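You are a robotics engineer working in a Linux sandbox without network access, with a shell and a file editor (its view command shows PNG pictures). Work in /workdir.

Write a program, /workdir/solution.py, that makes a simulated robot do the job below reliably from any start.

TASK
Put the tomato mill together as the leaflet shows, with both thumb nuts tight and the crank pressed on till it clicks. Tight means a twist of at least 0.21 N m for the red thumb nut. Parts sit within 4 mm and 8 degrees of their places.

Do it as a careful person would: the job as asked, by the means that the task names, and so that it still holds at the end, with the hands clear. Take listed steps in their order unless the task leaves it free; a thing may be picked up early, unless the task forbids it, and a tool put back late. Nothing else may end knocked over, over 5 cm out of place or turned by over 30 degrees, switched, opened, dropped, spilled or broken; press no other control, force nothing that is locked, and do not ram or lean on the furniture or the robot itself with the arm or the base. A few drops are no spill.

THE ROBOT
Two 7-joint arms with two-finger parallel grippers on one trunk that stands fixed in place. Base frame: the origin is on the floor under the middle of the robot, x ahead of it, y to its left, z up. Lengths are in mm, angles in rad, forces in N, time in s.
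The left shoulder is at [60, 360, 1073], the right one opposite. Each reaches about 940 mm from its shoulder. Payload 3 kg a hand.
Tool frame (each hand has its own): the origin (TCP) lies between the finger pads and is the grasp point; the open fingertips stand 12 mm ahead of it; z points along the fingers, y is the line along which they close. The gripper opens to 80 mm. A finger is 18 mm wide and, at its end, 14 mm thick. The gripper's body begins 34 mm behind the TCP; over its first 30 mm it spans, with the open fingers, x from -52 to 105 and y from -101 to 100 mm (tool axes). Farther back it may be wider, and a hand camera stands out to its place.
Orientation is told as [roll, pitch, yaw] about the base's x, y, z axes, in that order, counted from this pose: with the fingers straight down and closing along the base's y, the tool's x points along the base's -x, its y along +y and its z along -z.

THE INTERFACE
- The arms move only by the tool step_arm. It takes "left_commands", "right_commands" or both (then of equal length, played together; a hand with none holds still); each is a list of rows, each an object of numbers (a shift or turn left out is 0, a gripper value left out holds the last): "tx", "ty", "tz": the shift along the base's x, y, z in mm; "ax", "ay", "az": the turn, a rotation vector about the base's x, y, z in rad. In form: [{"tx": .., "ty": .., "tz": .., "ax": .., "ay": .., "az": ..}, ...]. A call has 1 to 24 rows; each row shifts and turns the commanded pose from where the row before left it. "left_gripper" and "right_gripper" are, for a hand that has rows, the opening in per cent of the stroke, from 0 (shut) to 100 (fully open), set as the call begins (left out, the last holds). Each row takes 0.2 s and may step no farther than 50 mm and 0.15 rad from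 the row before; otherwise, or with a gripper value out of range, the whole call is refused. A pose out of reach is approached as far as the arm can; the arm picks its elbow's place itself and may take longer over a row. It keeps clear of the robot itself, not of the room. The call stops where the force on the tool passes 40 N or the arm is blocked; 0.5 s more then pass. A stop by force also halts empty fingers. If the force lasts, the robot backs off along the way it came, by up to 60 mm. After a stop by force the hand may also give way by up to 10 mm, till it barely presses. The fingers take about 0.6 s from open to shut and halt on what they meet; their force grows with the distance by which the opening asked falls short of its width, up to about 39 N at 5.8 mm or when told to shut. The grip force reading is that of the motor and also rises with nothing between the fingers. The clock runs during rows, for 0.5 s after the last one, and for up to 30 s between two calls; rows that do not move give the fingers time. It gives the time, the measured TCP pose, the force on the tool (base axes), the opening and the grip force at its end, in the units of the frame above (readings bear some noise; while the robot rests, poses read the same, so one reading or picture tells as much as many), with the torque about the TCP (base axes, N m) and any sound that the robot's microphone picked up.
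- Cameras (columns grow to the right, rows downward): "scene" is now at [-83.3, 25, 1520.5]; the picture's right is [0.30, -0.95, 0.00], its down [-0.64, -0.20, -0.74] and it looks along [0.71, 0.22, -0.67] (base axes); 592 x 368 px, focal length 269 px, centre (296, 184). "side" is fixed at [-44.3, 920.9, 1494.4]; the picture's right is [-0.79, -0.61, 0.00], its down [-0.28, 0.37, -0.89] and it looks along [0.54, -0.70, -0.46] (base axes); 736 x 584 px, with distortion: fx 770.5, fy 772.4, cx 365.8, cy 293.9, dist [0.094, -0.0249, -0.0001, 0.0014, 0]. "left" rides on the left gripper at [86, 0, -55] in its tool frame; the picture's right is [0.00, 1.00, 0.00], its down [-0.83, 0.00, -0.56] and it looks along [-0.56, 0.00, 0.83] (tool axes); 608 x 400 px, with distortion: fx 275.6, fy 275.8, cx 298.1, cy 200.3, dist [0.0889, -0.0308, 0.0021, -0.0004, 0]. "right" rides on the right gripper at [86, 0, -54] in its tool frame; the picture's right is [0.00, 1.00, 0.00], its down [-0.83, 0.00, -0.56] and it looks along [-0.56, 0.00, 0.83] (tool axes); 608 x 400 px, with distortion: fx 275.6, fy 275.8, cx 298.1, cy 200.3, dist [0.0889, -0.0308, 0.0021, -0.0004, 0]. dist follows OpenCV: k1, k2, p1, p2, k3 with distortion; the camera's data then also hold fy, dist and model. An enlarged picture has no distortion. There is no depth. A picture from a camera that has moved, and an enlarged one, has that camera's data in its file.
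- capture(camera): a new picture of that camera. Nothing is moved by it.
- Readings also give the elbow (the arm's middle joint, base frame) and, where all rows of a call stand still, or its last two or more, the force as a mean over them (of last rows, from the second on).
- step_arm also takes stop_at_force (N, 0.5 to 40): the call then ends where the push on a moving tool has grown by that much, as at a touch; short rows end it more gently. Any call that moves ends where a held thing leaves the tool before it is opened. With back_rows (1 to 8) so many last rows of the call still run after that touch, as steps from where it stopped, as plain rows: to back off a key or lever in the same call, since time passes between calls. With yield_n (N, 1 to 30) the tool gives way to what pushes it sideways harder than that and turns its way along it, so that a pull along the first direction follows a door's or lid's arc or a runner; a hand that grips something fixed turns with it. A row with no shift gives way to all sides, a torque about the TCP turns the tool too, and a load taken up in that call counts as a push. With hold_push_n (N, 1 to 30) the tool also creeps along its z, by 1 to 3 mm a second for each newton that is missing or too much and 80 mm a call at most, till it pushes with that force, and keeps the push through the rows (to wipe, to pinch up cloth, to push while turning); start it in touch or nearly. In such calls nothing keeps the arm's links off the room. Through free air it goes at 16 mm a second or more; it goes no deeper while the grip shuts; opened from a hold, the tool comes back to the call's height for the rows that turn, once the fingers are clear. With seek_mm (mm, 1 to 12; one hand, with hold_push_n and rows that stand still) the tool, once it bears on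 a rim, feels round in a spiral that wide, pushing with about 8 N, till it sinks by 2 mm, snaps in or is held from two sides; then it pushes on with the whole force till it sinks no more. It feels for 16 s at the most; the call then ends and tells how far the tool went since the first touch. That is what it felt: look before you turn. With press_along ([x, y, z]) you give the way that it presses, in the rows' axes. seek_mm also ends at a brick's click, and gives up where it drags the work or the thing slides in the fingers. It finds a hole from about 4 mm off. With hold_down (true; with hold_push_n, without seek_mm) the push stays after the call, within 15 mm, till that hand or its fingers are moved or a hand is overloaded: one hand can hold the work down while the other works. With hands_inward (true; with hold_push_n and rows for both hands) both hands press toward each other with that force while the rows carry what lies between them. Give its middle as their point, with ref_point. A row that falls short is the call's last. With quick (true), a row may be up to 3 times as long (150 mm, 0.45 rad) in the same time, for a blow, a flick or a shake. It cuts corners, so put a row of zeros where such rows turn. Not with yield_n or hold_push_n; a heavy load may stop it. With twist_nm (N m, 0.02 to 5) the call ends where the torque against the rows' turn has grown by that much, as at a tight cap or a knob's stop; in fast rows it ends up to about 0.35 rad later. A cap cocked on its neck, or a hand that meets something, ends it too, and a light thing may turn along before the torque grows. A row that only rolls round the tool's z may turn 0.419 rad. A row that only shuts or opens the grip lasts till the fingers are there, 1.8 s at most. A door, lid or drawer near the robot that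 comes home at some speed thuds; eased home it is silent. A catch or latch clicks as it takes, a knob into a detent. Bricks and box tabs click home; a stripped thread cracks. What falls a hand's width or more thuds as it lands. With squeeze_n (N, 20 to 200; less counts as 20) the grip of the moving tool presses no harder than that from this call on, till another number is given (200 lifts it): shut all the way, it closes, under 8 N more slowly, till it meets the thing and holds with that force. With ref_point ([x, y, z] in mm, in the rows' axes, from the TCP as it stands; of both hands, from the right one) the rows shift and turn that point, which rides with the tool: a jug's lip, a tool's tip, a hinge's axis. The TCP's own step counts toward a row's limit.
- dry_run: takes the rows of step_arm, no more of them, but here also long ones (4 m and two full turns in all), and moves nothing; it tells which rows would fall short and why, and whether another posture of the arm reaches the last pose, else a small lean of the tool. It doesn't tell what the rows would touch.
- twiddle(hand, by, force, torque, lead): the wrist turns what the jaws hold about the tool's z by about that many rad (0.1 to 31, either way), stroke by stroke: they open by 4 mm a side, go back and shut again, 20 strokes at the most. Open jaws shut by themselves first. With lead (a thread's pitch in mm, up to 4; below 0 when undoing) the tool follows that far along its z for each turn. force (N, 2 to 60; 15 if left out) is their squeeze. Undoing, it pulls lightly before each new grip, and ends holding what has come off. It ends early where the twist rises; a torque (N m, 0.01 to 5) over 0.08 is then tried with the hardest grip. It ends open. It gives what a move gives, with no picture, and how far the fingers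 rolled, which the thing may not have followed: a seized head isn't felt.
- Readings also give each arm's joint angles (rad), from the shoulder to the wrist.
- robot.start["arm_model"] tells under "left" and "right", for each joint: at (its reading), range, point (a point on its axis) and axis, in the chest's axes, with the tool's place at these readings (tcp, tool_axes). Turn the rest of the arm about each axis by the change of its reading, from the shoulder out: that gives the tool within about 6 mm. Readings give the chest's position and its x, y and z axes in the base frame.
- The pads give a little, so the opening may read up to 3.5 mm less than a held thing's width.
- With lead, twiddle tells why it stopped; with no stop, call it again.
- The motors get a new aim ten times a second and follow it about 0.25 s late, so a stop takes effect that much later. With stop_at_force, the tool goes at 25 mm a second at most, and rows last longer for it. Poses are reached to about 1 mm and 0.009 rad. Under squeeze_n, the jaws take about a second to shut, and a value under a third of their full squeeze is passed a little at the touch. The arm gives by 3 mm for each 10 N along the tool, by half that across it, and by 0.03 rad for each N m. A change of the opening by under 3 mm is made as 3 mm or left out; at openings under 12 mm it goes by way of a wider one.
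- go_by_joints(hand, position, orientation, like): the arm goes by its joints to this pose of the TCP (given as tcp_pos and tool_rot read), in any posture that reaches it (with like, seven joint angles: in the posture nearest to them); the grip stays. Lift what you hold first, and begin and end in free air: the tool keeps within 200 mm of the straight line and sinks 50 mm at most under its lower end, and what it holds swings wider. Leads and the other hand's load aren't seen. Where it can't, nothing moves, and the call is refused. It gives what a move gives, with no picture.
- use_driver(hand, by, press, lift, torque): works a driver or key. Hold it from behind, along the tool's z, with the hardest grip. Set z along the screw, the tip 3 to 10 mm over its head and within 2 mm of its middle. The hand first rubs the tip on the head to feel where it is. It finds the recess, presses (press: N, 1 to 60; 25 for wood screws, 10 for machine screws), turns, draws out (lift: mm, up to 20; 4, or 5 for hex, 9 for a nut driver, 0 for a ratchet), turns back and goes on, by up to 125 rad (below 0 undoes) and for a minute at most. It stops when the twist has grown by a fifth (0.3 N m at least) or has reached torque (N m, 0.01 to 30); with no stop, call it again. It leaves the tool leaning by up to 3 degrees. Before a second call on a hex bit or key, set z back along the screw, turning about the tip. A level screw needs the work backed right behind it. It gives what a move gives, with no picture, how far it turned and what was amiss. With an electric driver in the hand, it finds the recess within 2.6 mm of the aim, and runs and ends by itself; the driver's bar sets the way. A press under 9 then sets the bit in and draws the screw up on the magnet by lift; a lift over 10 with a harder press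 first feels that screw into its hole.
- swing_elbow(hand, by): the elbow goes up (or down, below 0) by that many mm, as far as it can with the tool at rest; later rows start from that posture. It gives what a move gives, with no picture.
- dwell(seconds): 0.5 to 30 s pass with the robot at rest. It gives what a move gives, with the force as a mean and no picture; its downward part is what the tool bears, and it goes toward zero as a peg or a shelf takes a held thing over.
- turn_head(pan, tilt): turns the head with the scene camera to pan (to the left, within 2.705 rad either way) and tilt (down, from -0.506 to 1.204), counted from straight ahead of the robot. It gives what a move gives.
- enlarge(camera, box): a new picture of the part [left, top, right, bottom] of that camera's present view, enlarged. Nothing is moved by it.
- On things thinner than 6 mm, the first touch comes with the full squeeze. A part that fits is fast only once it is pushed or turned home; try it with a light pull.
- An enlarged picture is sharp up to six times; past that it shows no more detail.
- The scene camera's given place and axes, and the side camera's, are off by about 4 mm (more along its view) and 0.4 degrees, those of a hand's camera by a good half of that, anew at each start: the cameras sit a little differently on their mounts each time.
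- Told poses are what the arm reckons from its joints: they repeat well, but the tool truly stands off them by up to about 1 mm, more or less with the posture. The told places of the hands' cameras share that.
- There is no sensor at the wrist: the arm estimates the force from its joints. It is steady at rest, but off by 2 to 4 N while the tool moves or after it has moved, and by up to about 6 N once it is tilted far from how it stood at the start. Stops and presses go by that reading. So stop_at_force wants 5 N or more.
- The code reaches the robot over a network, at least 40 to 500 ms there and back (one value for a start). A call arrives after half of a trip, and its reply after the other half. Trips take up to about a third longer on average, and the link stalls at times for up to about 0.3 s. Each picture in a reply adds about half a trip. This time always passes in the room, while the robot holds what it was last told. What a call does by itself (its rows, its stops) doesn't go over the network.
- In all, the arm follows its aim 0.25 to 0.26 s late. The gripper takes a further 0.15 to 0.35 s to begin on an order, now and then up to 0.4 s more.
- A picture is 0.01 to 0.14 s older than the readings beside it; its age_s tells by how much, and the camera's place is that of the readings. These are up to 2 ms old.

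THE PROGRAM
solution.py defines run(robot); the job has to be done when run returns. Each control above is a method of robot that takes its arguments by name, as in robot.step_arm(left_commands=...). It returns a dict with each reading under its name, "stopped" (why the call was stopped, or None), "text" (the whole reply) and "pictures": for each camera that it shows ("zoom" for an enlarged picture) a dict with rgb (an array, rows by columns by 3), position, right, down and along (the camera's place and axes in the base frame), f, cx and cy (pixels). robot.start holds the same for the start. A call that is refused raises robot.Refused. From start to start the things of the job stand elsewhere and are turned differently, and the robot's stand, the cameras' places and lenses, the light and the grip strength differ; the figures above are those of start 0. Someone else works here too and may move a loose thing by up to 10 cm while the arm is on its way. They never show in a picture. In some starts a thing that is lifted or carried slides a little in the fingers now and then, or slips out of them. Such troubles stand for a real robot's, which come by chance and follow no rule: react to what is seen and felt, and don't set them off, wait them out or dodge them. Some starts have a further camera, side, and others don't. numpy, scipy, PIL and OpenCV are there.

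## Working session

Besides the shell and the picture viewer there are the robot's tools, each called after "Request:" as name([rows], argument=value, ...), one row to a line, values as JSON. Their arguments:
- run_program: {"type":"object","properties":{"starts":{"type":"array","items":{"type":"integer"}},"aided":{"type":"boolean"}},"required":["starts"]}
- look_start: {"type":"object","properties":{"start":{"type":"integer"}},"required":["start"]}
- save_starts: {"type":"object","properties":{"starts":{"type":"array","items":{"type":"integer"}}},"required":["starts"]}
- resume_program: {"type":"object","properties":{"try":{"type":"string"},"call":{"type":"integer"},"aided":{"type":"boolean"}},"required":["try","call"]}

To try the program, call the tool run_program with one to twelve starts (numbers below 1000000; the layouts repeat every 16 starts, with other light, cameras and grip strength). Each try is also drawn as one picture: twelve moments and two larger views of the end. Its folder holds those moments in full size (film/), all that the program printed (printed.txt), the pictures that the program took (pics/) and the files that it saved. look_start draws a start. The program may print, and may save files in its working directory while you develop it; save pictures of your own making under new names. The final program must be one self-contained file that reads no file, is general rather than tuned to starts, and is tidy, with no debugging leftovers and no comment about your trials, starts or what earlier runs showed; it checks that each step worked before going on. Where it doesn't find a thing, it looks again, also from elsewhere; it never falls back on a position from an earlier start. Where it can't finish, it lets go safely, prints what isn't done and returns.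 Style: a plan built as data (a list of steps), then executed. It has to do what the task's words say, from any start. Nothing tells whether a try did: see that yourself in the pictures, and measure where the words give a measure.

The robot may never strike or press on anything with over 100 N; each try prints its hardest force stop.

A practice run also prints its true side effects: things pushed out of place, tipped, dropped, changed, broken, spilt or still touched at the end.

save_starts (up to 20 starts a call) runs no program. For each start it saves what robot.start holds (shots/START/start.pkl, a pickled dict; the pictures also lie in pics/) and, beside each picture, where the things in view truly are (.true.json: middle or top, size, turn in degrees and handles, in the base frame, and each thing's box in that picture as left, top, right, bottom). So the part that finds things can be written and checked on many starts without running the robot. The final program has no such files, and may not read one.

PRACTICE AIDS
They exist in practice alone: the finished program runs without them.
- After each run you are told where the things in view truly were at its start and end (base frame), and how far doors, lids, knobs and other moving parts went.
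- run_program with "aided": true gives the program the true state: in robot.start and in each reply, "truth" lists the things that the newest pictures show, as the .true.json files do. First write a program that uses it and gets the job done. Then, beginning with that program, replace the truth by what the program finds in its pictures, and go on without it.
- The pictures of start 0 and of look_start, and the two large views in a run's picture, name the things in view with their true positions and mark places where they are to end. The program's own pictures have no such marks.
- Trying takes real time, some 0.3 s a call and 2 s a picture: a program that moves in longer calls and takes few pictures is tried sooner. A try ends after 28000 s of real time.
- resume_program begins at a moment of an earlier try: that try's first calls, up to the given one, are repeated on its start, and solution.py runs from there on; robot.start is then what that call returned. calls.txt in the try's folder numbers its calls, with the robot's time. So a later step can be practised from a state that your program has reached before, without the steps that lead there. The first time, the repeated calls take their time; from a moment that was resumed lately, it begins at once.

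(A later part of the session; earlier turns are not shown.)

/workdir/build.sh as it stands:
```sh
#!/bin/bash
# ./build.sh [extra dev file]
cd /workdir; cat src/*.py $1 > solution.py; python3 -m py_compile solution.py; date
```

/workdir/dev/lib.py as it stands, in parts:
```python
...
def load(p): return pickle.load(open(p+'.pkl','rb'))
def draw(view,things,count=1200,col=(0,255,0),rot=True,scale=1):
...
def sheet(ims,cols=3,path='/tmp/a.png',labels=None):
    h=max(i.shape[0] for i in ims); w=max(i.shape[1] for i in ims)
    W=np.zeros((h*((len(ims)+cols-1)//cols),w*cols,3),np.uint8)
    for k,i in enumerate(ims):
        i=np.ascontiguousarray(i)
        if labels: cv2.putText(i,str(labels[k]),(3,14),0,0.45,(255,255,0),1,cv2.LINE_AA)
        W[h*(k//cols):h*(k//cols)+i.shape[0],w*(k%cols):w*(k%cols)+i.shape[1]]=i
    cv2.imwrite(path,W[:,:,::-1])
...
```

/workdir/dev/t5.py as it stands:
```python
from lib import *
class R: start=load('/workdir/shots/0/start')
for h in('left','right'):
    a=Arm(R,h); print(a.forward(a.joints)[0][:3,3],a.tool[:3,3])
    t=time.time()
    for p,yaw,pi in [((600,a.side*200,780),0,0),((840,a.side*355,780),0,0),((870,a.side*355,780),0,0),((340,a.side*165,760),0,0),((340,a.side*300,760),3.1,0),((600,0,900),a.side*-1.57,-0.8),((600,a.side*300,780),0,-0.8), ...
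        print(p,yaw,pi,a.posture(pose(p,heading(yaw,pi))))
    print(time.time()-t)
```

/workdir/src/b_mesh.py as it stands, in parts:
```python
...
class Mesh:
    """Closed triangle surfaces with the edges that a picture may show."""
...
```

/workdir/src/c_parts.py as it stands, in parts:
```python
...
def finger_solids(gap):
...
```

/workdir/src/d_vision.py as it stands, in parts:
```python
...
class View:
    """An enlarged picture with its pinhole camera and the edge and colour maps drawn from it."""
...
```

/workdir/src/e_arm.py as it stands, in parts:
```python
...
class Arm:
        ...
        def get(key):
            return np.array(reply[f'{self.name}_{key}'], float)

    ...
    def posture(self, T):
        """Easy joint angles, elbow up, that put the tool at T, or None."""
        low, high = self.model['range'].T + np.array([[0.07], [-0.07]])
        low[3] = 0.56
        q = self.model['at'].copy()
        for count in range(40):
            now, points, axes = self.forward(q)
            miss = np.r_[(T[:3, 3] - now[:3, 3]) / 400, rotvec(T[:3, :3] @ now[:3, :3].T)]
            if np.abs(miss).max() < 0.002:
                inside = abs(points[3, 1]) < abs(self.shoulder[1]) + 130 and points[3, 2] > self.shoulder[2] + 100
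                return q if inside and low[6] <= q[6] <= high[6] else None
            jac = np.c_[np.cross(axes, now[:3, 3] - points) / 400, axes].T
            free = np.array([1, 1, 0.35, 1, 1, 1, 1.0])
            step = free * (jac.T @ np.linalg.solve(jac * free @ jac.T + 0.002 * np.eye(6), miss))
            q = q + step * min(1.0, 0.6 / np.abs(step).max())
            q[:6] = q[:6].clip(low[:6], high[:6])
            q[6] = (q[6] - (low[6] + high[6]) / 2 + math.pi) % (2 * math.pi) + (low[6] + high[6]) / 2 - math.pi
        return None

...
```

```bash
cd /workdir && sed -i 's/ and points\[3, 2\] > self.shoulder\[2\] + 100//' src/e_arm.py && cd dev && python3 t5.py && cd .. && ./build.sh dev/x_collect.py
```

```text
[ 656.28  215.48 1112.17] [ 656.3  216.2 1112.4]
(600, 200, 780) 0 0 [ 0.21  0.55  0.07  2.15 -0.08  0.44  0.35]
(840, 355, 780) 0 0 [-0.    1.17  0.02  0.97 -0.02  1.01  0.01]
(870, 355, 780) 0 0 None
(340, 165, 760) 0 0 [ 0.61  0.3   0.    2.85 -0.01 -0.    0.61]
(340, 300, 760) 3.1 0 None
(600, 0, 900) -1.57 -0.8 [ 0.22  0.48  0.29  1.99  1.16  0.63 -2.07]
(600, 300, 780) 0 -0.8 None
(600, 300, 780) 1.57 -0.8 None
(400, 210, 1200) 0 0.1 [ 0.26 -0.53  0.11  2.24  0.09  1.52  0.34]
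0.028342247009277344
[ 450.39 -305.18 1106.12] [ 450.1 -305.5 1105.5]
(600, -200, 780) 0 0 [ 0.15  0.56  0.13  2.14 -0.16  0.45  0.4 ]
(840, -355, 780) 0 0 [-0.03  1.16  0.06  0.97 -0.06  1.01  0.03]
(870, -355, 780) 0 0 None
(340, -165, 760) 0 0 [ 0.51  0.3   0.01  2.84 -0.36  0.01  0.88]
(340, -300, 760) 3.1 0 None
(600, 0, 900) 1.57 -0.8 [ 0.52  0.46 -0.04  1.98  1.29  0.74 -2.12]
(600, -300, 780) 0 -0.8 None
(600, -300, 780) -1.57 -0.8 None
(400, -210, 1200) 0 0.1 [ 0.19 -0.54  0.16  2.24  0.11  1.53  0.31]
0.028349876403808594
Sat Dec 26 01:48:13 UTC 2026
```

Request:
run_program(starts=[0], aided=true)

```text
start 0: the program ran to its end; ended at 94 s after 63 calls; force stops 0; side effects: none; picture: runs/009_start0/film.png
truly, at the start (base frame, mm): tomato mill bowl middle [692.0, -1.0, 829.0], turned -90.0 degrees; sieve disc middle [607.0, 222.0, 763.0], turned 97.0 degrees; mill rotor middle [853.0, 274.0, 796.0], turned 167.0 degrees; short spring middle [843.0, 355.0, 771.0], turned -109.0 degrees; cross bar middle [788.0, -301.0, 764.0], turned -90.0 degrees; bearing bush middle [675.0, 396.0, 761.0], turned -55.0 degrees; red thumb nut middle [667.0, -287.0, 762.0], turned -138.0 degrees; red thumb nut middle [683.0, -175.0, 762.0], turned -3.0 degrees; mill crank middle [599.0, -264.0, 767.0], turned 93.0 degrees; grey prep board middle [686.0, -2.0, 754.0], turned -90.0 degrees
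truly, at the end (base frame, mm): tomato mill bowl middle [692.0, -1.0, 829.0], turned -90.0 degrees; sieve disc middle [607.0, 222.0, 763.0], turned 97.0 degrees; mill rotor middle [853.0, 274.0, 796.0], turned 167.0 degrees; short spring middle [843.0, 355.0, 771.0], turned -109.0 degrees; cross bar middle [788.0, -301.0, 764.0], turned -90.0 degrees; bearing bush middle [675.0, 396.0, 761.0], turned -55.0 degrees; red thumb nut middle [667.0, -287.0, 762.0], turned -138.0 degrees; red thumb nut middle [683.0, -175.0, 762.0], turned -3.0 degrees; mill crank middle [599.0, -264.0, 767.0], turned 93.0 degrees
left True [-1.26 -0.89  1.16] [-0.02  0.11  0.16]
right True [0.38 0.43 4.35] [-0.05  0.15  0.08]
```

Request:
run_program(starts=[1,2,3,4,5,6,7,8,9,10,11,12], aided=true)

```text
start 1: the program ran to its end; ended at 100 s after 63 calls; force stops 0; side effects: none; picture: runs/010_start1/film.png
truly, at the start (base frame, mm): tomato mill bowl middle [651.0, -20.0, 829.0], turned -90.0 degrees; sieve disc middle [634.0, 233.0, 763.0], turned 113.0 degrees; mill rotor middle [749.0, 393.0, 800.0], turned 99.0 degrees; short spring middle [777.0, 149.0, 771.0], turned 3.0 degrees; cross bar middle [745.0, -320.0, 764.0], turned -90.0 degrees; bearing bush middle [530.0, 366.0, 761.0], turned -70.0 degrees; red thumb nut middle [575.0, -188.0, 762.0], turned -3.0 degrees; red thumb nut middle [697.0, -324.0, 762.0], turned -105.0 degrees; mill crank middle [502.0, -325.0, 767.0], turned -102.0 degrees; grey prep board middle [645.0, -20.0, 754.0], turned -90.0 degrees
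truly, at the end (base frame, mm): tomato mill bowl middle [651.0, -20.0, 829.0], turned -90.0 degrees; sieve disc middle [634.0, 233.0, 763.0], turned 113.0 degrees; mill rotor middle [749.0, 393.0, 800.0], turned 99.0 degrees; short spring middle [777.0, 149.0, 771.0], turned 3.0 degrees; cross bar middle [745.0, -320.0, 764.0], turned -90.0 degrees; bearing bush middle [530.0, 366.0, 761.0], turned -70.0 degrees; red thumb nut middle [575.0, -188.0, 762.0], turned -3.0 degrees; red thumb nut middle [697.0, -324.0, 762.0], turned -105.0 degrees; mill crank middle [502.0, -325.0, 767.0], turned -102.0 degrees
left True [0.27 1.64 4.17] [-0.11  0.12  0.26]
right True [ 2.14  3.29 -1.32] [-0.06 -0.11 -0.06]

start 2: the program ran to its end; ended at 71 s after 61 calls; force stops 0; side effects: none; picture: runs/010_start2/film.png
truly, at the start (base frame, mm): tomato mill bowl middle [601.0, -20.0, 829.0], turned -90.0 degrees; sieve disc middle [475.0, 354.0, 763.0], turned -58.0 degrees; mill rotor middle [770.0, 260.0, 790.0], turned 2.0 degrees; short spring middle [642.0, 131.0, 771.0], turned 5.0 degrees; cross bar middle [695.0, -320.0, 764.0], turned -90.0 degrees; bearing bush middle [722.0, 350.0, 761.0], turned 75.0 degrees; red thumb nut middle [547.0, -296.0, 762.0], turned -177.0 degrees; red thumb nut middle [564.0, -358.0, 762.0], turned -158.0 degrees; mill crank middle [428.0, -265.0, 759.0], turned -165.0 degrees; grey prep board middle [595.0, -20.0, 754.0], turned -90.0 degrees
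truly, at the end (base frame, mm): tomato mill bowl middle [601.0, -20.0, 829.0], turned -90.0 degrees; sieve disc middle [475.0, 354.0, 763.0], turned -58.0 degrees; mill rotor middle [770.0, 260.0, 790.0], turned 2.0 degrees; short spring middle [642.0, 131.0, 771.0], turned 5.0 degrees; cross bar middle [695.0, -320.0, 764.0], turned -90.0 degrees; bearing bush middle [722.0, 350.0, 761.0], turned 75.0 degrees; red thumb nut middle [547.0, -296.0, 762.0], turned -177.0 degrees; red thumb nut middle [564.0, -358.0, 762.0], turned -158.0 degrees; mill crank middle [428.0, -265.0, 759.0], turned -165.0 degrees
left True [ 1.92 -0.2  -0.28] [-0.07  0.1   0.13]
right True [-2.09  0.03 -2.77] [-0.04  0.05  0.17]

start 3: the program ran to its end; ended at 83 s after 61 calls; force stops 0; side effects: none; picture: runs/010_start3/film.png
truly, at the start (base frame, mm): tomato mill bowl middle [501.0, 30.0, 829.0], turned -90.0 degrees; sieve disc middle [392.0, 287.0, 763.0], turned -122.0 degrees; mill rotor middle [679.0, 307.0, 793.0], turned -160.0 degrees; short spring middle [399.0, 407.0, 771.0], turned 75.0 degrees; cross bar middle [595.0, -270.0, 764.0], turned -90.0 degrees; bearing bush middle [650.0, 392.0, 761.0], turned -4.0 degrees; red thumb nut middle [422.0, -316.0, 762.0], turned -127.0 degrees; red thumb nut middle [541.0, -182.0, 762.0], turned -54.0 degrees; mill crank middle [532.0, -351.0, 767.0], turned 109.0 degrees; grey prep board middle [495.0, 30.0, 754.0], turned -90.0 degrees; leaflet middle [790.0, -213.0, 873.0], turned -90.0 degrees
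truly, at the end (base frame, mm): tomato mill bowl middle [501.0, 30.0, 829.0], turned -90.0 degrees; sieve disc middle [392.0, 287.0, 763.0], turned -122.0 degrees; mill rotor middle [679.0, 307.0, 793.0], turned -160.0 degrees; short spring middle [399.0, 407.0, 771.0], turned 75.0 degrees; cross bar middle [595.0, -270.0, 764.0], turned -90.0 degrees; bearing bush middle [650.0, 392.0, 761.0], turned -4.0 degrees; red thumb nut middle [422.0, -316.0, 762.0], turned -127.0 degrees; red thumb nut middle [541.0, -182.0, 762.0], turned -54.0 degrees; mill crank middle [532.0, -351.0, 767.0], turned 109.0 degrees
left True [1.81 1.44 2.48] [-0.04  0.22 -0.07]
right True [1.38 1.63 0.79] [-0.06  0.08 -0.17]

start 4: the program ran to its end; ended at 86 s after 61 calls; force stops 0; side effects: none; picture: runs/010_start4/film.png
truly, at the start (base frame, mm): tomato mill bowl middle [701.0, 30.0, 829.0], turned -90.0 degrees; sieve disc middle [545.0, 299.0, 763.0], turned -160.0 degrees; mill rotor middle [815.0, 247.0, 800.0], turned 5.0 degrees; short spring middle [789.0, 422.0, 771.0], turned -143.0 degrees; cross bar middle [795.0, -270.0, 764.0], turned -90.0 degrees; bearing bush middle [822.0, 362.0, 761.0], turned 48.0 degrees; red thumb nut middle [578.0, -188.0, 762.0], turned 80.0 degrees; red thumb nut middle [518.0, -152.0, 755.0], turned -90.0 degrees; mill crank middle [573.0, -290.0, 767.0], turned -114.0 degrees; grey prep board middle [695.0, 30.0, 754.0], turned -90.0 degrees
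truly, at the end (base frame, mm): tomato mill bowl middle [701.0, 30.0, 829.0], turned -90.0 degrees; sieve disc middle [545.0, 299.0, 763.0], turned -160.0 degrees; mill rotor middle [815.0, 247.0, 800.0], turned 5.0 degrees; short spring middle [789.0, 422.0, 771.0], turned -143.0 degrees; cross bar middle [795.0, -270.0, 764.0], turned -90.0 degrees; bearing bush middle [822.0, 362.0, 761.0], turned 48.0 degrees; red thumb nut middle [578.0, -188.0, 762.0], turned 80.0 degrees; red thumb nut middle [518.0, -152.0, 755.0], turned -90.0 degrees; mill crank middle [573.0, -290.0, 767.0], turned -114.0 degrees
left True [-0.5   1.69 -0.51] [-0.05  0.02  0.02]
right True [-0.02  0.71 -3.7 ] [-0.1  -0.04 -0.17]

start 5: the program ran to its end; ended at 77 s after 63 calls; force stops 0; side effects: none; picture: runs/010_start5/film.png
truly, at the start (base frame, mm): tomato mill bowl middle [584.0, -52.0, 824.0], turned 177.0 degrees; sieve disc middle [595.0, 254.0, 763.0], turned -90.0 degrees; mill rotor middle [672.0, 412.0, 800.0], turned 160.0 degrees; short spring middle [539.0, 376.0, 771.0], turned -14.0 degrees; cross bar middle [771.0, -295.0, 764.0], turned -90.0 degrees; bearing bush middle [783.0, 405.0, 761.0], turned 120.0 degrees; red thumb nut middle [529.0, -321.0, 762.0], turned -12.0 degrees; red thumb nut middle [604.0, -281.0, 762.0], turned -151.0 degrees; mill crank middle [613.0, -353.0, 767.0], turned 37.0 degrees; grey prep board middle [670.0, 5.0, 754.0], turned -90.0 degrees
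truly, at the end (base frame, mm): tomato mill bowl middle [584.0, -52.0, 824.0], turned 177.0 degrees; sieve disc middle [595.0, 254.0, 763.0], turned -90.0 degrees; mill rotor middle [672.0, 412.0, 800.0], turned 160.0 degrees; short spring middle [539.0, 376.0, 771.0], turned -14.0 degrees; cross bar middle [771.0, -295.0, 764.0], turned -90.0 degrees; bearing bush middle [783.0, 405.0, 761.0], turned 120.0 degrees; red thumb nut middle [529.0, -321.0, 762.0], turned -12.0 degrees; red thumb nut middle [604.0, -281.0, 762.0], turned -151.0 degrees; mill crank middle [613.0, -353.0, 767.0], turned 37.0 degrees
left True [ 0.12  0.9  -0.51] [-0.07  0.02 -0.12]
right True [1.04 1.06 1.69] [-0.07  0.1  -0.07]

start 6: the program ran to its end; ended at 80 s after 62 calls; force stops 0; side effects: none; picture: runs/010_start6/film.png
truly, at the start (base frame, mm): tomato mill bowl middle [551.0, -20.0, 829.0], turned -90.0 degrees; sieve disc middle [441.0, 214.0, 763.0], turned -20.0 degrees; mill rotor middle [700.0, 329.0, 803.0], turned 42.0 degrees; short spring middle [696.0, 235.0, 771.0], turned 7.0 degrees; cross bar middle [645.0, -320.0, 764.0], turned -90.0 degrees; bearing bush middle [489.0, 322.0, 761.0], turned -22.0 degrees; red thumb nut middle [535.0, -194.0, 762.0], turned 167.0 degrees; red thumb nut middle [387.0, -203.0, 762.0], turned 10.0 degrees; mill crank middle [381.0, -267.0, 760.0], turned -134.0 degrees; leaflet middle [874.0, -256.0, 873.0], turned -94.0 degrees
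truly, at the end (base frame, mm): tomato mill bowl middle [551.0, -20.0, 829.0], turned -90.0 degrees; sieve disc middle [441.0, 214.0, 763.0], turned -20.0 degrees; mill rotor middle [700.0, 329.0, 803.0], turned 42.0 degrees; short spring middle [696.0, 235.0, 771.0], turned 7.0 degrees; cross bar middle [645.0, -320.0, 764.0], turned -90.0 degrees; bearing bush middle [489.0, 322.0, 761.0], turned -22.0 degrees; red thumb nut middle [535.0, -194.0, 762.0], turned 167.0 degrees; red thumb nut middle [387.0, -203.0, 762.0], turned 10.0 degrees; mill crank middle [381.0, -267.0, 760.0], turned -134.0 degrees
left True [-0.99 -0.62  3.23] [-0.1   0.02 -0.06]
right True [-0.83 -0.76 -1.23] [-0.12  0.02 -0.2 ]

start 7: the program ran to its end; ended at 77 s after 61 calls; force stops 0; side effects: none; picture: runs/010_start7/film.png
truly, at the start (base frame, mm): tomato mill bowl middle [494.0, 11.0, 829.0], turned -91.0 degrees; sieve disc middle [372.0, 248.0, 763.0], turned 25.0 degrees; mill rotor middle [676.0, 237.0, 793.0], turned 110.0 degrees; short spring middle [394.0, 357.0, 771.0], turned 10.0 degrees; cross bar middle [584.0, -290.0, 764.0], turned -91.0 degrees; bearing bush middle [615.0, 339.0, 761.0], turned 162.0 degrees; red thumb nut middle [498.0, -153.0, 762.0], turned -119.0 degrees; red thumb nut middle [523.0, -239.0, 762.0], turned -177.0 degrees; mill crank middle [438.0, -321.0, 767.0], turned -151.0 degrees; grey prep board middle [488.0, 11.0, 754.0], turned -91.0 degrees
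truly, at the end (base frame, mm): tomato mill bowl middle [494.0, 11.0, 829.0], turned -91.0 degrees; sieve disc middle [372.0, 248.0, 763.0], turned 25.0 degrees; mill rotor middle [676.0, 237.0, 793.0], turned 110.0 degrees; short spring middle [394.0, 357.0, 771.0], turned 10.0 degrees; cross bar middle [584.0, -290.0, 764.0], turned -91.0 degrees; bearing bush middle [615.0, 339.0, 761.0], turned 162.0 degrees; red thumb nut middle [498.0, -153.0, 762.0], turned -119.0 degrees; red thumb nut middle [523.0, -239.0, 762.0], turned -177.0 degrees; mill crank middle [438.0, -321.0, 767.0], turned -151.0 degrees
left True [0.68 0.82 3.04] [-0.03  0.14  0.1 ]
right True [0.19 0.13 5.74] [-0.07  0.13  0.08]

start 8: the program ran to its end; ended at 79 s after 61 calls; force stops 0; side effects: none; picture: runs/010_start8/film.png
truly, at the start (base frame, mm): tomato mill bowl middle [545.0, 42.0, 829.0], turned -90.0 degrees; sieve disc middle [385.0, 275.0, 763.0], turned -27.0 degrees; mill rotor middle [694.0, 260.0, 798.0], turned 76.0 degrees; short spring middle [688.0, 369.0, 771.0], turned -14.0 degrees; cross bar middle [641.0, -257.0, 764.0], turned -90.0 degrees; bearing bush middle [391.0, 378.0, 761.0], turned 9.0 degrees; red thumb nut middle [450.0, -297.0, 762.0], turned -15.0 degrees; red thumb nut middle [531.0, -266.0, 762.0], turned -34.0 degrees; mill crank middle [430.0, -221.0, 767.0], turned -55.0 degrees; grey prep board middle [539.0, 42.0, 754.0], turned -90.0 degrees
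truly, at the end (base frame, mm): tomato mill bowl middle [545.0, 42.0, 829.0], turned -90.0 degrees; sieve disc middle [385.0, 275.0, 763.0], turned -27.0 degrees; mill rotor middle [694.0, 260.0, 798.0], turned 76.0 degrees; short spring middle [688.0, 369.0, 771.0], turned -14.0 degrees; cross bar middle [641.0, -257.0, 764.0], turned -90.0 degrees; bearing bush middle [391.0, 378.0, 761.0], turned 9.0 degrees; red thumb nut middle [450.0, -297.0, 762.0], turned -15.0 degrees; red thumb nut middle [531.0, -266.0, 762.0], turned -34.0 degrees; mill crank middle [430.0, -221.0, 767.0], turned -55.0 degrees
left True [-1.1  -0.17 -1.59] [-0.11 -0.03  0.13]
right True [-0.7   1.17 -0.19] [-0.06  0.12 -0.06]

start 9: the program ran to its end; ended at 72 s after 61 calls; force stops 0; side effects: none; picture: runs/010_start9/film.png
truly, at the start (base frame, mm): tomato mill bowl middle [525.0, 47.0, 829.0], turned 175.0 degrees; sieve disc middle [491.0, 307.0, 763.0], turned -168.0 degrees; mill rotor middle [697.0, 414.0, 802.0], turned -23.0 degrees; short spring middle [498.0, 411.0, 771.0], turned -64.0 degrees; cross bar middle [677.0, -271.0, 764.0], turned -90.0 degrees; bearing bush middle [688.0, 286.0, 761.0], turned -59.0 degrees; red thumb nut middle [529.0, -339.0, 762.0], turned -102.0 degrees; red thumb nut middle [468.0, -296.0, 762.0], turned 129.0 degrees; mill crank middle [536.0, -194.0, 767.0], turned -36.0 degrees; grey prep board middle [579.0, 30.0, 754.0], turned -90.0 degrees
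truly, at the end (base frame, mm): tomato mill bowl middle [525.0, 47.0, 829.0], turned 175.0 degrees; sieve disc middle [491.0, 307.0, 763.0], turned -168.0 degrees; mill rotor middle [697.0, 414.0, 802.0], turned -23.0 degrees; short spring middle [498.0, 411.0, 771.0], turned -64.0 degrees; cross bar middle [677.0, -271.0, 764.0], turned -90.0 degrees; bearing bush middle [688.0, 286.0, 761.0], turned -59.0 degrees; red thumb nut middle [529.0, -339.0, 762.0], turned -102.0 degrees; red thumb nut middle [468.0, -296.0, 762.0], turned 129.0 degrees; mill crank middle [536.0, -194.0, 767.0], turned -36.0 degrees
left True [ 0.42 -0.73  1.77] [-0.02 -0.01 -0.03]
right True [ 1.82 -0.43 -2.25] [-0.03  0.14  0.02]

start 10: the program ran to its end; ended at 75 s after 63 calls; force stops 0; side effects: none; picture: runs/010_start10/film.png
truly, at the start (base frame, mm): tomato mill bowl middle [533.0, -29.0, 829.0], turned -88.0 degrees; sieve disc middle [383.0, 347.0, 763.0], turned -74.0 degrees; mill rotor middle [699.0, 269.0, 794.0], turned -125.0 degrees; short spring middle [637.0, 369.0, 771.0], turned 59.0 degrees; cross bar middle [636.0, -326.0, 764.0], turned -88.0 degrees; bearing bush middle [635.0, 133.0, 761.0], turned -177.0 degrees; red thumb nut middle [507.0, -204.0, 762.0], turned -117.0 degrees; red thumb nut middle [554.0, -405.0, 762.0], turned -101.0 degrees; mill crank middle [475.0, -324.0, 767.0], turned 43.0 degrees; grey prep board middle [527.0, -29.0, 754.0], turned -88.0 degrees
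truly, at the end (base frame, mm): tomato mill bowl middle [533.0, -29.0, 829.0], turned -88.0 degrees; sieve disc middle [383.0, 347.0, 763.0], turned -74.0 degrees; mill rotor middle [699.0, 269.0, 794.0], turned -125.0 degrees; short spring middle [637.0, 369.0, 771.0], turned 59.0 degrees; cross bar middle [636.0, -326.0, 764.0], turned -88.0 degrees; bearing bush middle [635.0, 133.0, 761.0], turned -177.0 degrees; red thumb nut middle [507.0, -204.0, 762.0], turned -117.0 degrees; red thumb nut middle [554.0, -405.0, 762.0], turned -101.0 degrees; mill crank middle [475.0, -324.0, 767.0], turned 43.0 degrees
left True [ 0.58 -2.86  1.3 ] [-0.06 -0.15  0.15]
right True [ 2.18  1.49 -2.45] [-0.07  0.25  0.17]
disc no posture
disc no posture

start 11: the program ran to its end; ended at 75 s after 63 calls; force stops 0; side effects: none; picture: runs/010_start11/film.png
truly, at the start (base frame, mm): tomato mill bowl middle [492.0, -31.0, 829.0], turned -91.0 degrees; sieve disc middle [346.0, 247.0, 763.0], turned 94.0 degrees; mill rotor middle [690.0, 355.0, 786.0], turned 85.0 degrees; short spring middle [369.0, 148.0, 771.0], turned 122.0 degrees; cross bar middle [581.0, -333.0, 764.0], turned -91.0 degrees; bearing bush middle [538.0, 385.0, 761.0], turned 175.0 degrees; red thumb nut middle [464.0, -202.0, 762.0], turned 63.0 degrees; red thumb nut middle [456.0, -295.0, 762.0], turned -14.0 degrees; mill crank middle [489.0, -404.0, 767.0], turned 155.0 degrees; grey prep board middle [486.0, -31.0, 754.0], turned -91.0 degrees
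truly, at the end (base frame, mm): tomato mill bowl middle [492.0, -31.0, 829.0], turned -91.0 degrees; sieve disc middle [346.0, 247.0, 763.0], turned 94.0 degrees; mill rotor middle [690.0, 355.0, 786.0], turned 85.0 degrees; short spring middle [369.0, 148.0, 771.0], turned 122.0 degrees; cross bar middle [581.0, -333.0, 764.0], turned -91.0 degrees; bearing bush middle [538.0, 385.0, 761.0], turned 175.0 degrees; red thumb nut middle [464.0, -202.0, 762.0], turned 63.0 degrees; red thumb nut middle [456.0, -295.0, 762.0], turned -14.0 degrees; mill crank middle [489.0, -404.0, 767.0], turned 155.0 degrees
left True [-2.02 -1.3   2.62] [ 0.03 -0.12 -0.03]
right True [ 0.59 -0.78  3.92] [-0.1   0.07 -0.19]
disc no posture
disc no posture

start 12: the program ran to its end; ended at 84 s after 63 calls; force stops 0; side effects: none; picture: runs/010_start12/film.png
truly, at the start (base frame, mm): tomato mill bowl middle [501.0, 30.0, 829.0], turned -90.0 degrees; sieve disc middle [394.0, 410.0, 763.0], turned 13.0 degrees; mill rotor middle [395.0, 275.0, 800.0], turned -108.0 degrees; short spring middle [528.0, 432.0, 771.0], turned 42.0 degrees; cross bar middle [595.0, -270.0, 764.0], turned -90.0 degrees; bearing bush middle [587.0, 199.0, 761.0], turned -36.0 degrees; red thumb nut middle [324.0, -82.0, 752.0], turned -22.0 degrees; red thumb nut middle [504.0, -334.0, 762.0], turned 8.0 degrees; mill crank middle [366.0, -275.0, 767.0], turned -177.0 degrees
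truly, at the end (base frame, mm): tomato mill bowl middle [501.0, 30.0, 829.0], turned -90.0 degrees; sieve disc middle [394.0, 410.0, 763.0], turned 13.0 degrees; mill rotor middle [395.0, 275.0, 800.0], turned -108.0 degrees; short spring middle [528.0, 432.0, 771.0], turned 42.0 degrees; cross bar middle [595.0, -270.0, 764.0], turned -90.0 degrees; bearing bush middle [587.0, 199.0, 761.0], turned -36.0 degrees; red thumb nut middle [324.0, -82.0, 752.0], turned -22.0 degrees; red thumb nut middle [504.0, -334.0, 762.0], turned 8.0 degrees; mill crank middle [366.0, -275.0, 767.0], turned -177.0 degrees
left True [-0.62 -1.77 -3.55] [-0.03  0.04  0.08]
right True [ 1.13  1.49 -1.21] [-0.12  0.13  0.18]
crank no posture
crank no posture
```

Request:
run_program(starts=[13,14,15], aided=true)

```text
start 13: the program ran to its end; ended at 93 s after 63 calls; force stops 0; side effects: none; picture: runs/011_start13/film.png
truly, at the start (base frame, mm): tomato mill bowl middle [551.0, -20.0, 829.0], turned -90.0 degrees; sieve disc middle [399.0, 282.0, 763.0], turned 63.0 degrees; mill rotor middle [710.0, 337.0, 797.0], turned -162.0 degrees; short spring middle [584.0, 390.0, 771.0], turned -141.0 degrees; cross bar middle [645.0, -320.0, 764.0], turned -90.0 degrees; bearing bush middle [344.0, 165.0, 747.0], turned -177.0 degrees; red thumb nut middle [573.0, -210.0, 762.0], turned 135.0 degrees; red thumb nut middle [387.0, -199.0, 762.0], turned -171.0 degrees; mill crank middle [466.0, -370.0, 767.0], turned -54.0 degrees; grey prep board middle [545.0, -20.0, 754.0], turned -90.0 degrees
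truly, at the end (base frame, mm): tomato mill bowl middle [551.0, -20.0, 829.0], turned -90.0 degrees; sieve disc middle [399.0, 282.0, 763.0], turned 63.0 degrees; mill rotor middle [710.0, 337.0, 797.0], turned -162.0 degrees; short spring middle [584.0, 390.0, 771.0], turned -141.0 degrees; cross bar middle [645.0, -320.0, 764.0], turned -90.0 degrees; bearing bush middle [344.0, 165.0, 747.0], turned -177.0 degrees; red thumb nut middle [573.0, -210.0, 762.0], turned 135.0 degrees; red thumb nut middle [387.0, -199.0, 762.0], turned -171.0 degrees; mill crank middle [466.0, -370.0, 767.0], turned -54.0 degrees
left True [-0.76 -1.22  3.26] [-0.05  0.   -0.02]
right True [ 1.68 -1.    2.53] [-0.04  0.21 -0.14]

start 14: the program ran to its end; ended at 84 s after 63 calls; force stops 0; side effects: none; picture: runs/011_start14/film.png
truly, at the start (base frame, mm): tomato mill bowl middle [637.0, -74.0, 829.0], turned -89.0 degrees; sieve disc middle [547.0, 149.0, 763.0], turned 3.0 degrees; mill rotor middle [682.0, 314.0, 801.0], turned -44.0 degrees; short spring middle [641.0, 83.0, 771.0], turned -139.0 degrees; cross bar middle [738.0, -372.0, 764.0], turned -89.0 degrees; bearing bush middle [506.0, 333.0, 761.0], turned 65.0 degrees; red thumb nut middle [483.0, -249.0, 762.0], turned 105.0 degrees; red thumb nut middle [662.0, -406.0, 762.0], turned 137.0 degrees; mill crank middle [667.0, -322.0, 767.0], turned 26.0 degrees
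truly, at the end (base frame, mm): tomato mill bowl middle [637.0, -74.0, 829.0], turned -89.0 degrees; sieve disc middle [547.0, 149.0, 763.0], turned 3.0 degrees; mill rotor middle [682.0, 314.0, 801.0], turned -44.0 degrees; short spring middle [641.0, 83.0, 771.0], turned -139.0 degrees; cross bar middle [738.0, -372.0, 764.0], turned -89.0 degrees; bearing bush middle [506.0, 333.0, 761.0], turned 65.0 degrees; red thumb nut middle [483.0, -249.0, 762.0], turned 105.0 degrees; red thumb nut middle [662.0, -406.0, 762.0], turned 137.0 degrees; mill crank middle [667.0, -322.0, 767.0], turned 26.0 degrees
left True [-0.48 -1.19 -1.98] [ 0.01  0.02 -0.02]
right True [ 0.14 -0.97 -0.44] [-0.03  0.01 -0.18]

start 15: the program ran to its end; ended at 88 s after 62 calls; force stops 0; side effects: none; picture: runs/011_start15/film.png
truly, at the start (base frame, mm): tomato mill bowl middle [580.0, 10.0, 829.0], turned 92.0 degrees; sieve disc middle [526.0, 323.0, 763.0], turned -96.0 degrees; mill rotor middle [742.0, 393.0, 800.0], turned 49.0 degrees; short spring middle [489.0, 433.0, 771.0], turned 30.0 degrees; cross bar middle [695.0, -270.0, 764.0], turned -90.0 degrees; bearing bush middle [390.0, 288.0, 747.0], turned -134.0 degrees; red thumb nut middle [575.0, -362.0, 762.0], turned -72.0 degrees; red thumb nut middle [577.0, -250.0, 762.0], turned -18.0 degrees; mill crank middle [505.0, -191.0, 767.0], turned 41.0 degrees; grey prep board middle [595.0, 30.0, 754.0], turned -90.0 degrees
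truly, at the end (base frame, mm): tomato mill bowl middle [580.0, 10.0, 829.0], turned 92.0 degrees; sieve disc middle [526.0, 323.0, 763.0], turned -96.0 degrees; mill rotor middle [742.0, 393.0, 800.0], turned 49.0 degrees; short spring middle [489.0, 433.0, 771.0], turned 30.0 degrees; cross bar middle [695.0, -270.0, 764.0], turned -90.0 degrees; bearing bush middle [390.0, 288.0, 747.0], turned -134.0 degrees; red thumb nut middle [575.0, -362.0, 762.0], turned -72.0 degrees; red thumb nut middle [577.0, -250.0, 762.0], turned -18.0 degrees; mill crank middle [505.0, -191.0, 767.0], turned 41.0 degrees
left True [-1.37 -0.05  7.21] [-0.01  0.07 -0.12]
right True [-1.23 -0.79 -2.5 ] [-0.04 -0.03 -0.2 ]
```

```bash
cd /workdir && mkdir -p data && for s in $(seq 0 15); do cp runs/0{09,10,11}_start$s/data.pkl data/$s.pkl 2>/dev/null; done; ls -la data | head -5; du -sh runs data; cat >> dev/lib.py <<'EOF'
def mkview(d):
    v=View.__new__(View); v.camera=d['camera']; v.focal=d['focal']; v.centre=d['centre']; v.rgb=d['rgb']; v.size=np.array(v.rgb.shape[1::-1]); v.maps={}
    v.hidden_by=[(Mesh(*finger_solids(80)),d['tool'])] if d.get('tool') is not None else []
    return v
def dataset(s):
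    d=load(f'/workdir/data/{s}'); return {k:(mkview(v) if k!='truth' else v) for k,v in d.items()}
EOF
cd dev && python3 -c "
from lib import *
d=dataset(0); print(d.keys())
sheet([draw(d['pano_left'],[]),draw(d['pano_right'],[])],1)
print(d['pano_left'].size,d['pano_left'].focal)
"
```

```text
total 8
drwxr-xr-x  2 agent agent 4096 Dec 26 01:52 .
drwxr-xr-x 10 agent agent 4096 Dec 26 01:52 ..
747M	runs
4.0K	dataTraceback (most recent call last):
  File "<string>", line 3, in <module>
    d=dataset(0); print(d.keys())
  File "/workdir/dev/lib.py", line 36, in dataset
    d=load(f'/workdir/data/{s}'); return {k:(mkview(v) if k!='truth' else v) for k,v in d.items()}
  File "/workdir/dev/lib.py", line 6, in load
    def load(p): return pickle.load(open(p+'.pkl','rb'))
                                    ~~~~^^^^^^^^^^^^^^^
FileNotFoundError: [Errno 2] No such file or directory: '/workdir/data/0.pkl'
```

View /tmp/a.png

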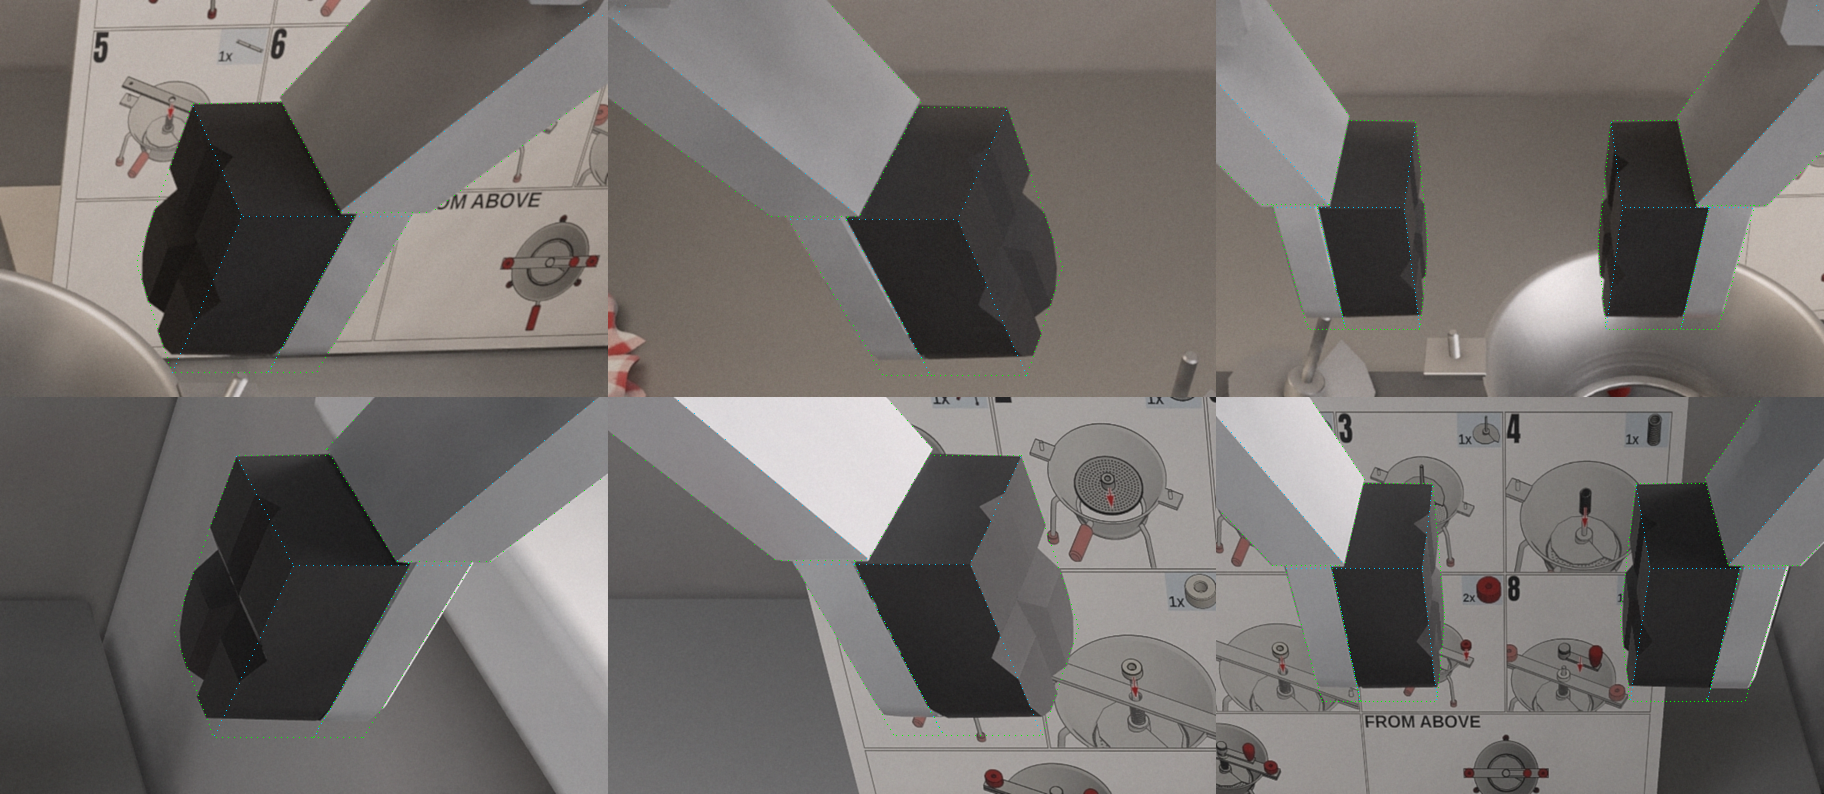

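```bash
cd /workdir && ls -la runs/009_start0 runs/010_start1 | head -40; df -h /workdir | tail -1; ls runs/010_start1/pics | head
```

```text
runs/009_start0:
total 19712
drwxr-xr-x  4 agent agent     4096 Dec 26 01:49 .
drwxr-xr-x 29 agent agent     4096 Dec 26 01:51 ..
-rw-r--r--  1 agent agent     1144 Jan  1  1970 calls.txt
-rw-r--r--  1 agent agent 18647427 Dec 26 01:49 data.pkl
drwxr-xr-x  2 agent agent     4096 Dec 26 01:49 film
-rw-r--r--  1 agent agent  1480996 Jan  1  1970 film.png
drwxr-xr-x  2 agent agent     4096 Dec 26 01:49 pics
-rw-r--r--  1 agent agent       98 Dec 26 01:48 printed.txt
-rw-r--r--  1 agent agent    28044 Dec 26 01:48 solution.py

runs/010_start1:
total 19716
drwxr-xr-x  4 agent agent     4096 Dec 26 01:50 .
drwxr-xr-x 29 agent agent     4096 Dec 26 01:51 ..
-rw-r--r--  1 agent agent     1147 Jan  1  1970 calls.txt
-rw-r--r--  1 agent agent 18647427 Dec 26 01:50 data.pkl
drwxr-xr-x  2 agent agent     4096 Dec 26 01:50 film
-rw-r--r--  1 agent agent  1482766 Jan  1  1970 film.png
drwxr-xr-x  2 agent agent     4096 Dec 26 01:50 pics
-rw-r--r--  1 agent agent       98 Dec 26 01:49 printed.txt
-rw-r--r--  1 agent agent    28044 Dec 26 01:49 solution.py
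/dev/vda        252G  2.2G   79G   3% /
000_left.json
000_left.png
000_right.json
000_right.png
000_scene.json
000_scene.png
000_side.json
000_side.png
002_zoom.json
002_zoom.png
```

```bash
cd /workdir && for s in $(seq 0 15); do for f in runs/009_start$s/data.pkl runs/010_start$s/data.pkl runs/011_start$s/data.pkl; do [ -f $f ] && mv $f data/$s.pkl; done; done; ls data | wc -l
cd dev && python3 -c "
from lib import *
d=dataset(0); print(d.keys())
sheet([draw(d['pano_left'],[]),draw(d['pano_right'],[])],1)
print(d['pano_left'].size,d['pano_left'].focal)
"
```

```text
16
dict_keys(['pano_left', 'pano_right', 'bush_675_0', 'bush_675_1', 'rotor_853_0', 'rotor_853_1', 'spring_843_0', 'spring_843_1', 'disc_607_0', 'disc_607_1', 'bowl_692_0', 'bowl_692_1', 'bar_788_0', 'bar_788_1', 'crank_599_0', 'crank_599_1', 'nut_667_0', 'nut_667_1', 'nut_683_0', 'nut_683_1', 'truth'])
[1191  784] 679.6
```

View /tmp/a.png

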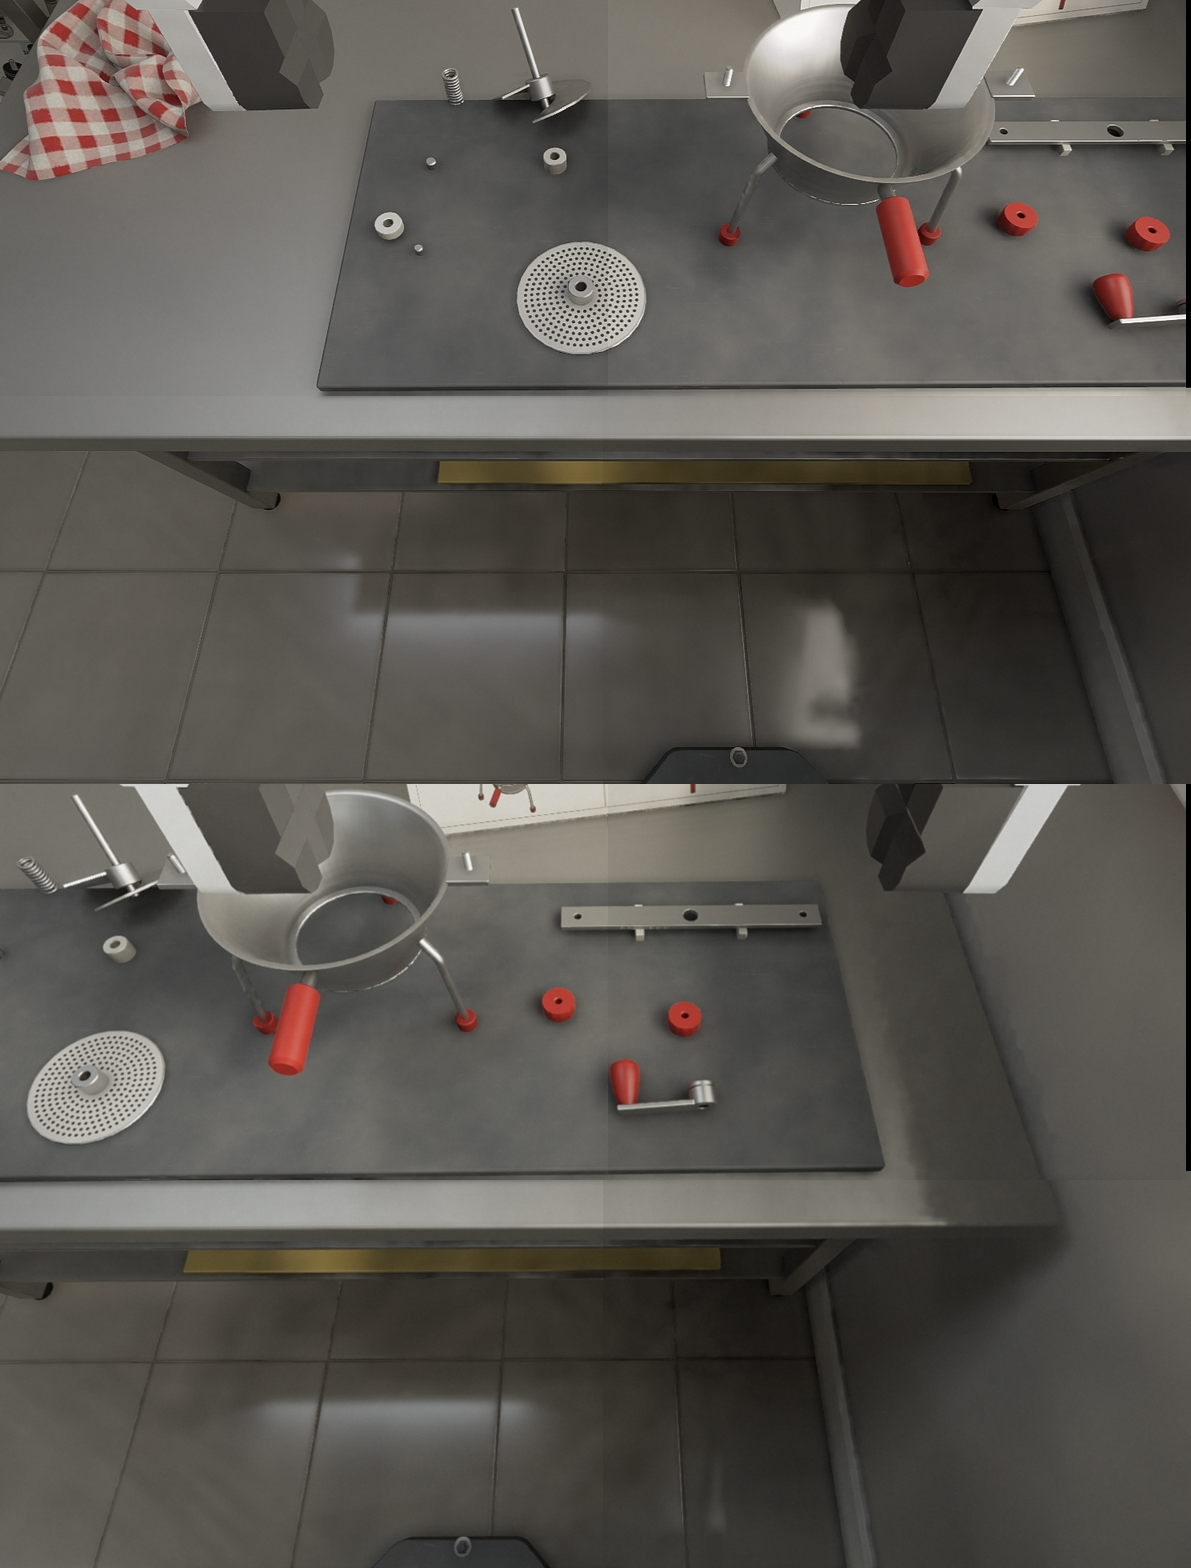

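```bash
cd /workdir/dev && python3 -c "
from lib import *
import json
for k in sorted(glob.glob('../runs/009_start0/pics/00[4-7]_zoom.json')): print({a:b for a,b in json.load(open(k)).items() if a in('f','cx','cy','box','width','height')})
ims=[];lab=[]
for s,pre in [(4,'nut_518'),(12,'nut_324'),(13,'bush'),(2,'crank'),(6,'crank'),(7,'rotor')]:
    d=dataset(s)
    for k in d:
        if k.startswith(pre): ims.append(cv2.resize(draw(d[k],[]),None,fx=.66,fy=.66,interpolation=cv2.INTER_AREA)); lab.append(f'{s} {k}')
sheet(ims,4,labels=lab)
ims=[cv2.resize(load(f'../shots/{s}/start')['pictures']['side']['rgb'],None,fx=.55,fy=.55,interpolation=cv2.INTER_AREA) for s in range(16)]
sheet(ims,4,'/tmp/b.png',labels=list(range(16)))
"
```

```text
{'f': 867.6, 'cx': 768.5, 'cy': -177.1}
{'f': 867.6, 'cx': -163.7, 'cy': -180.1}
```

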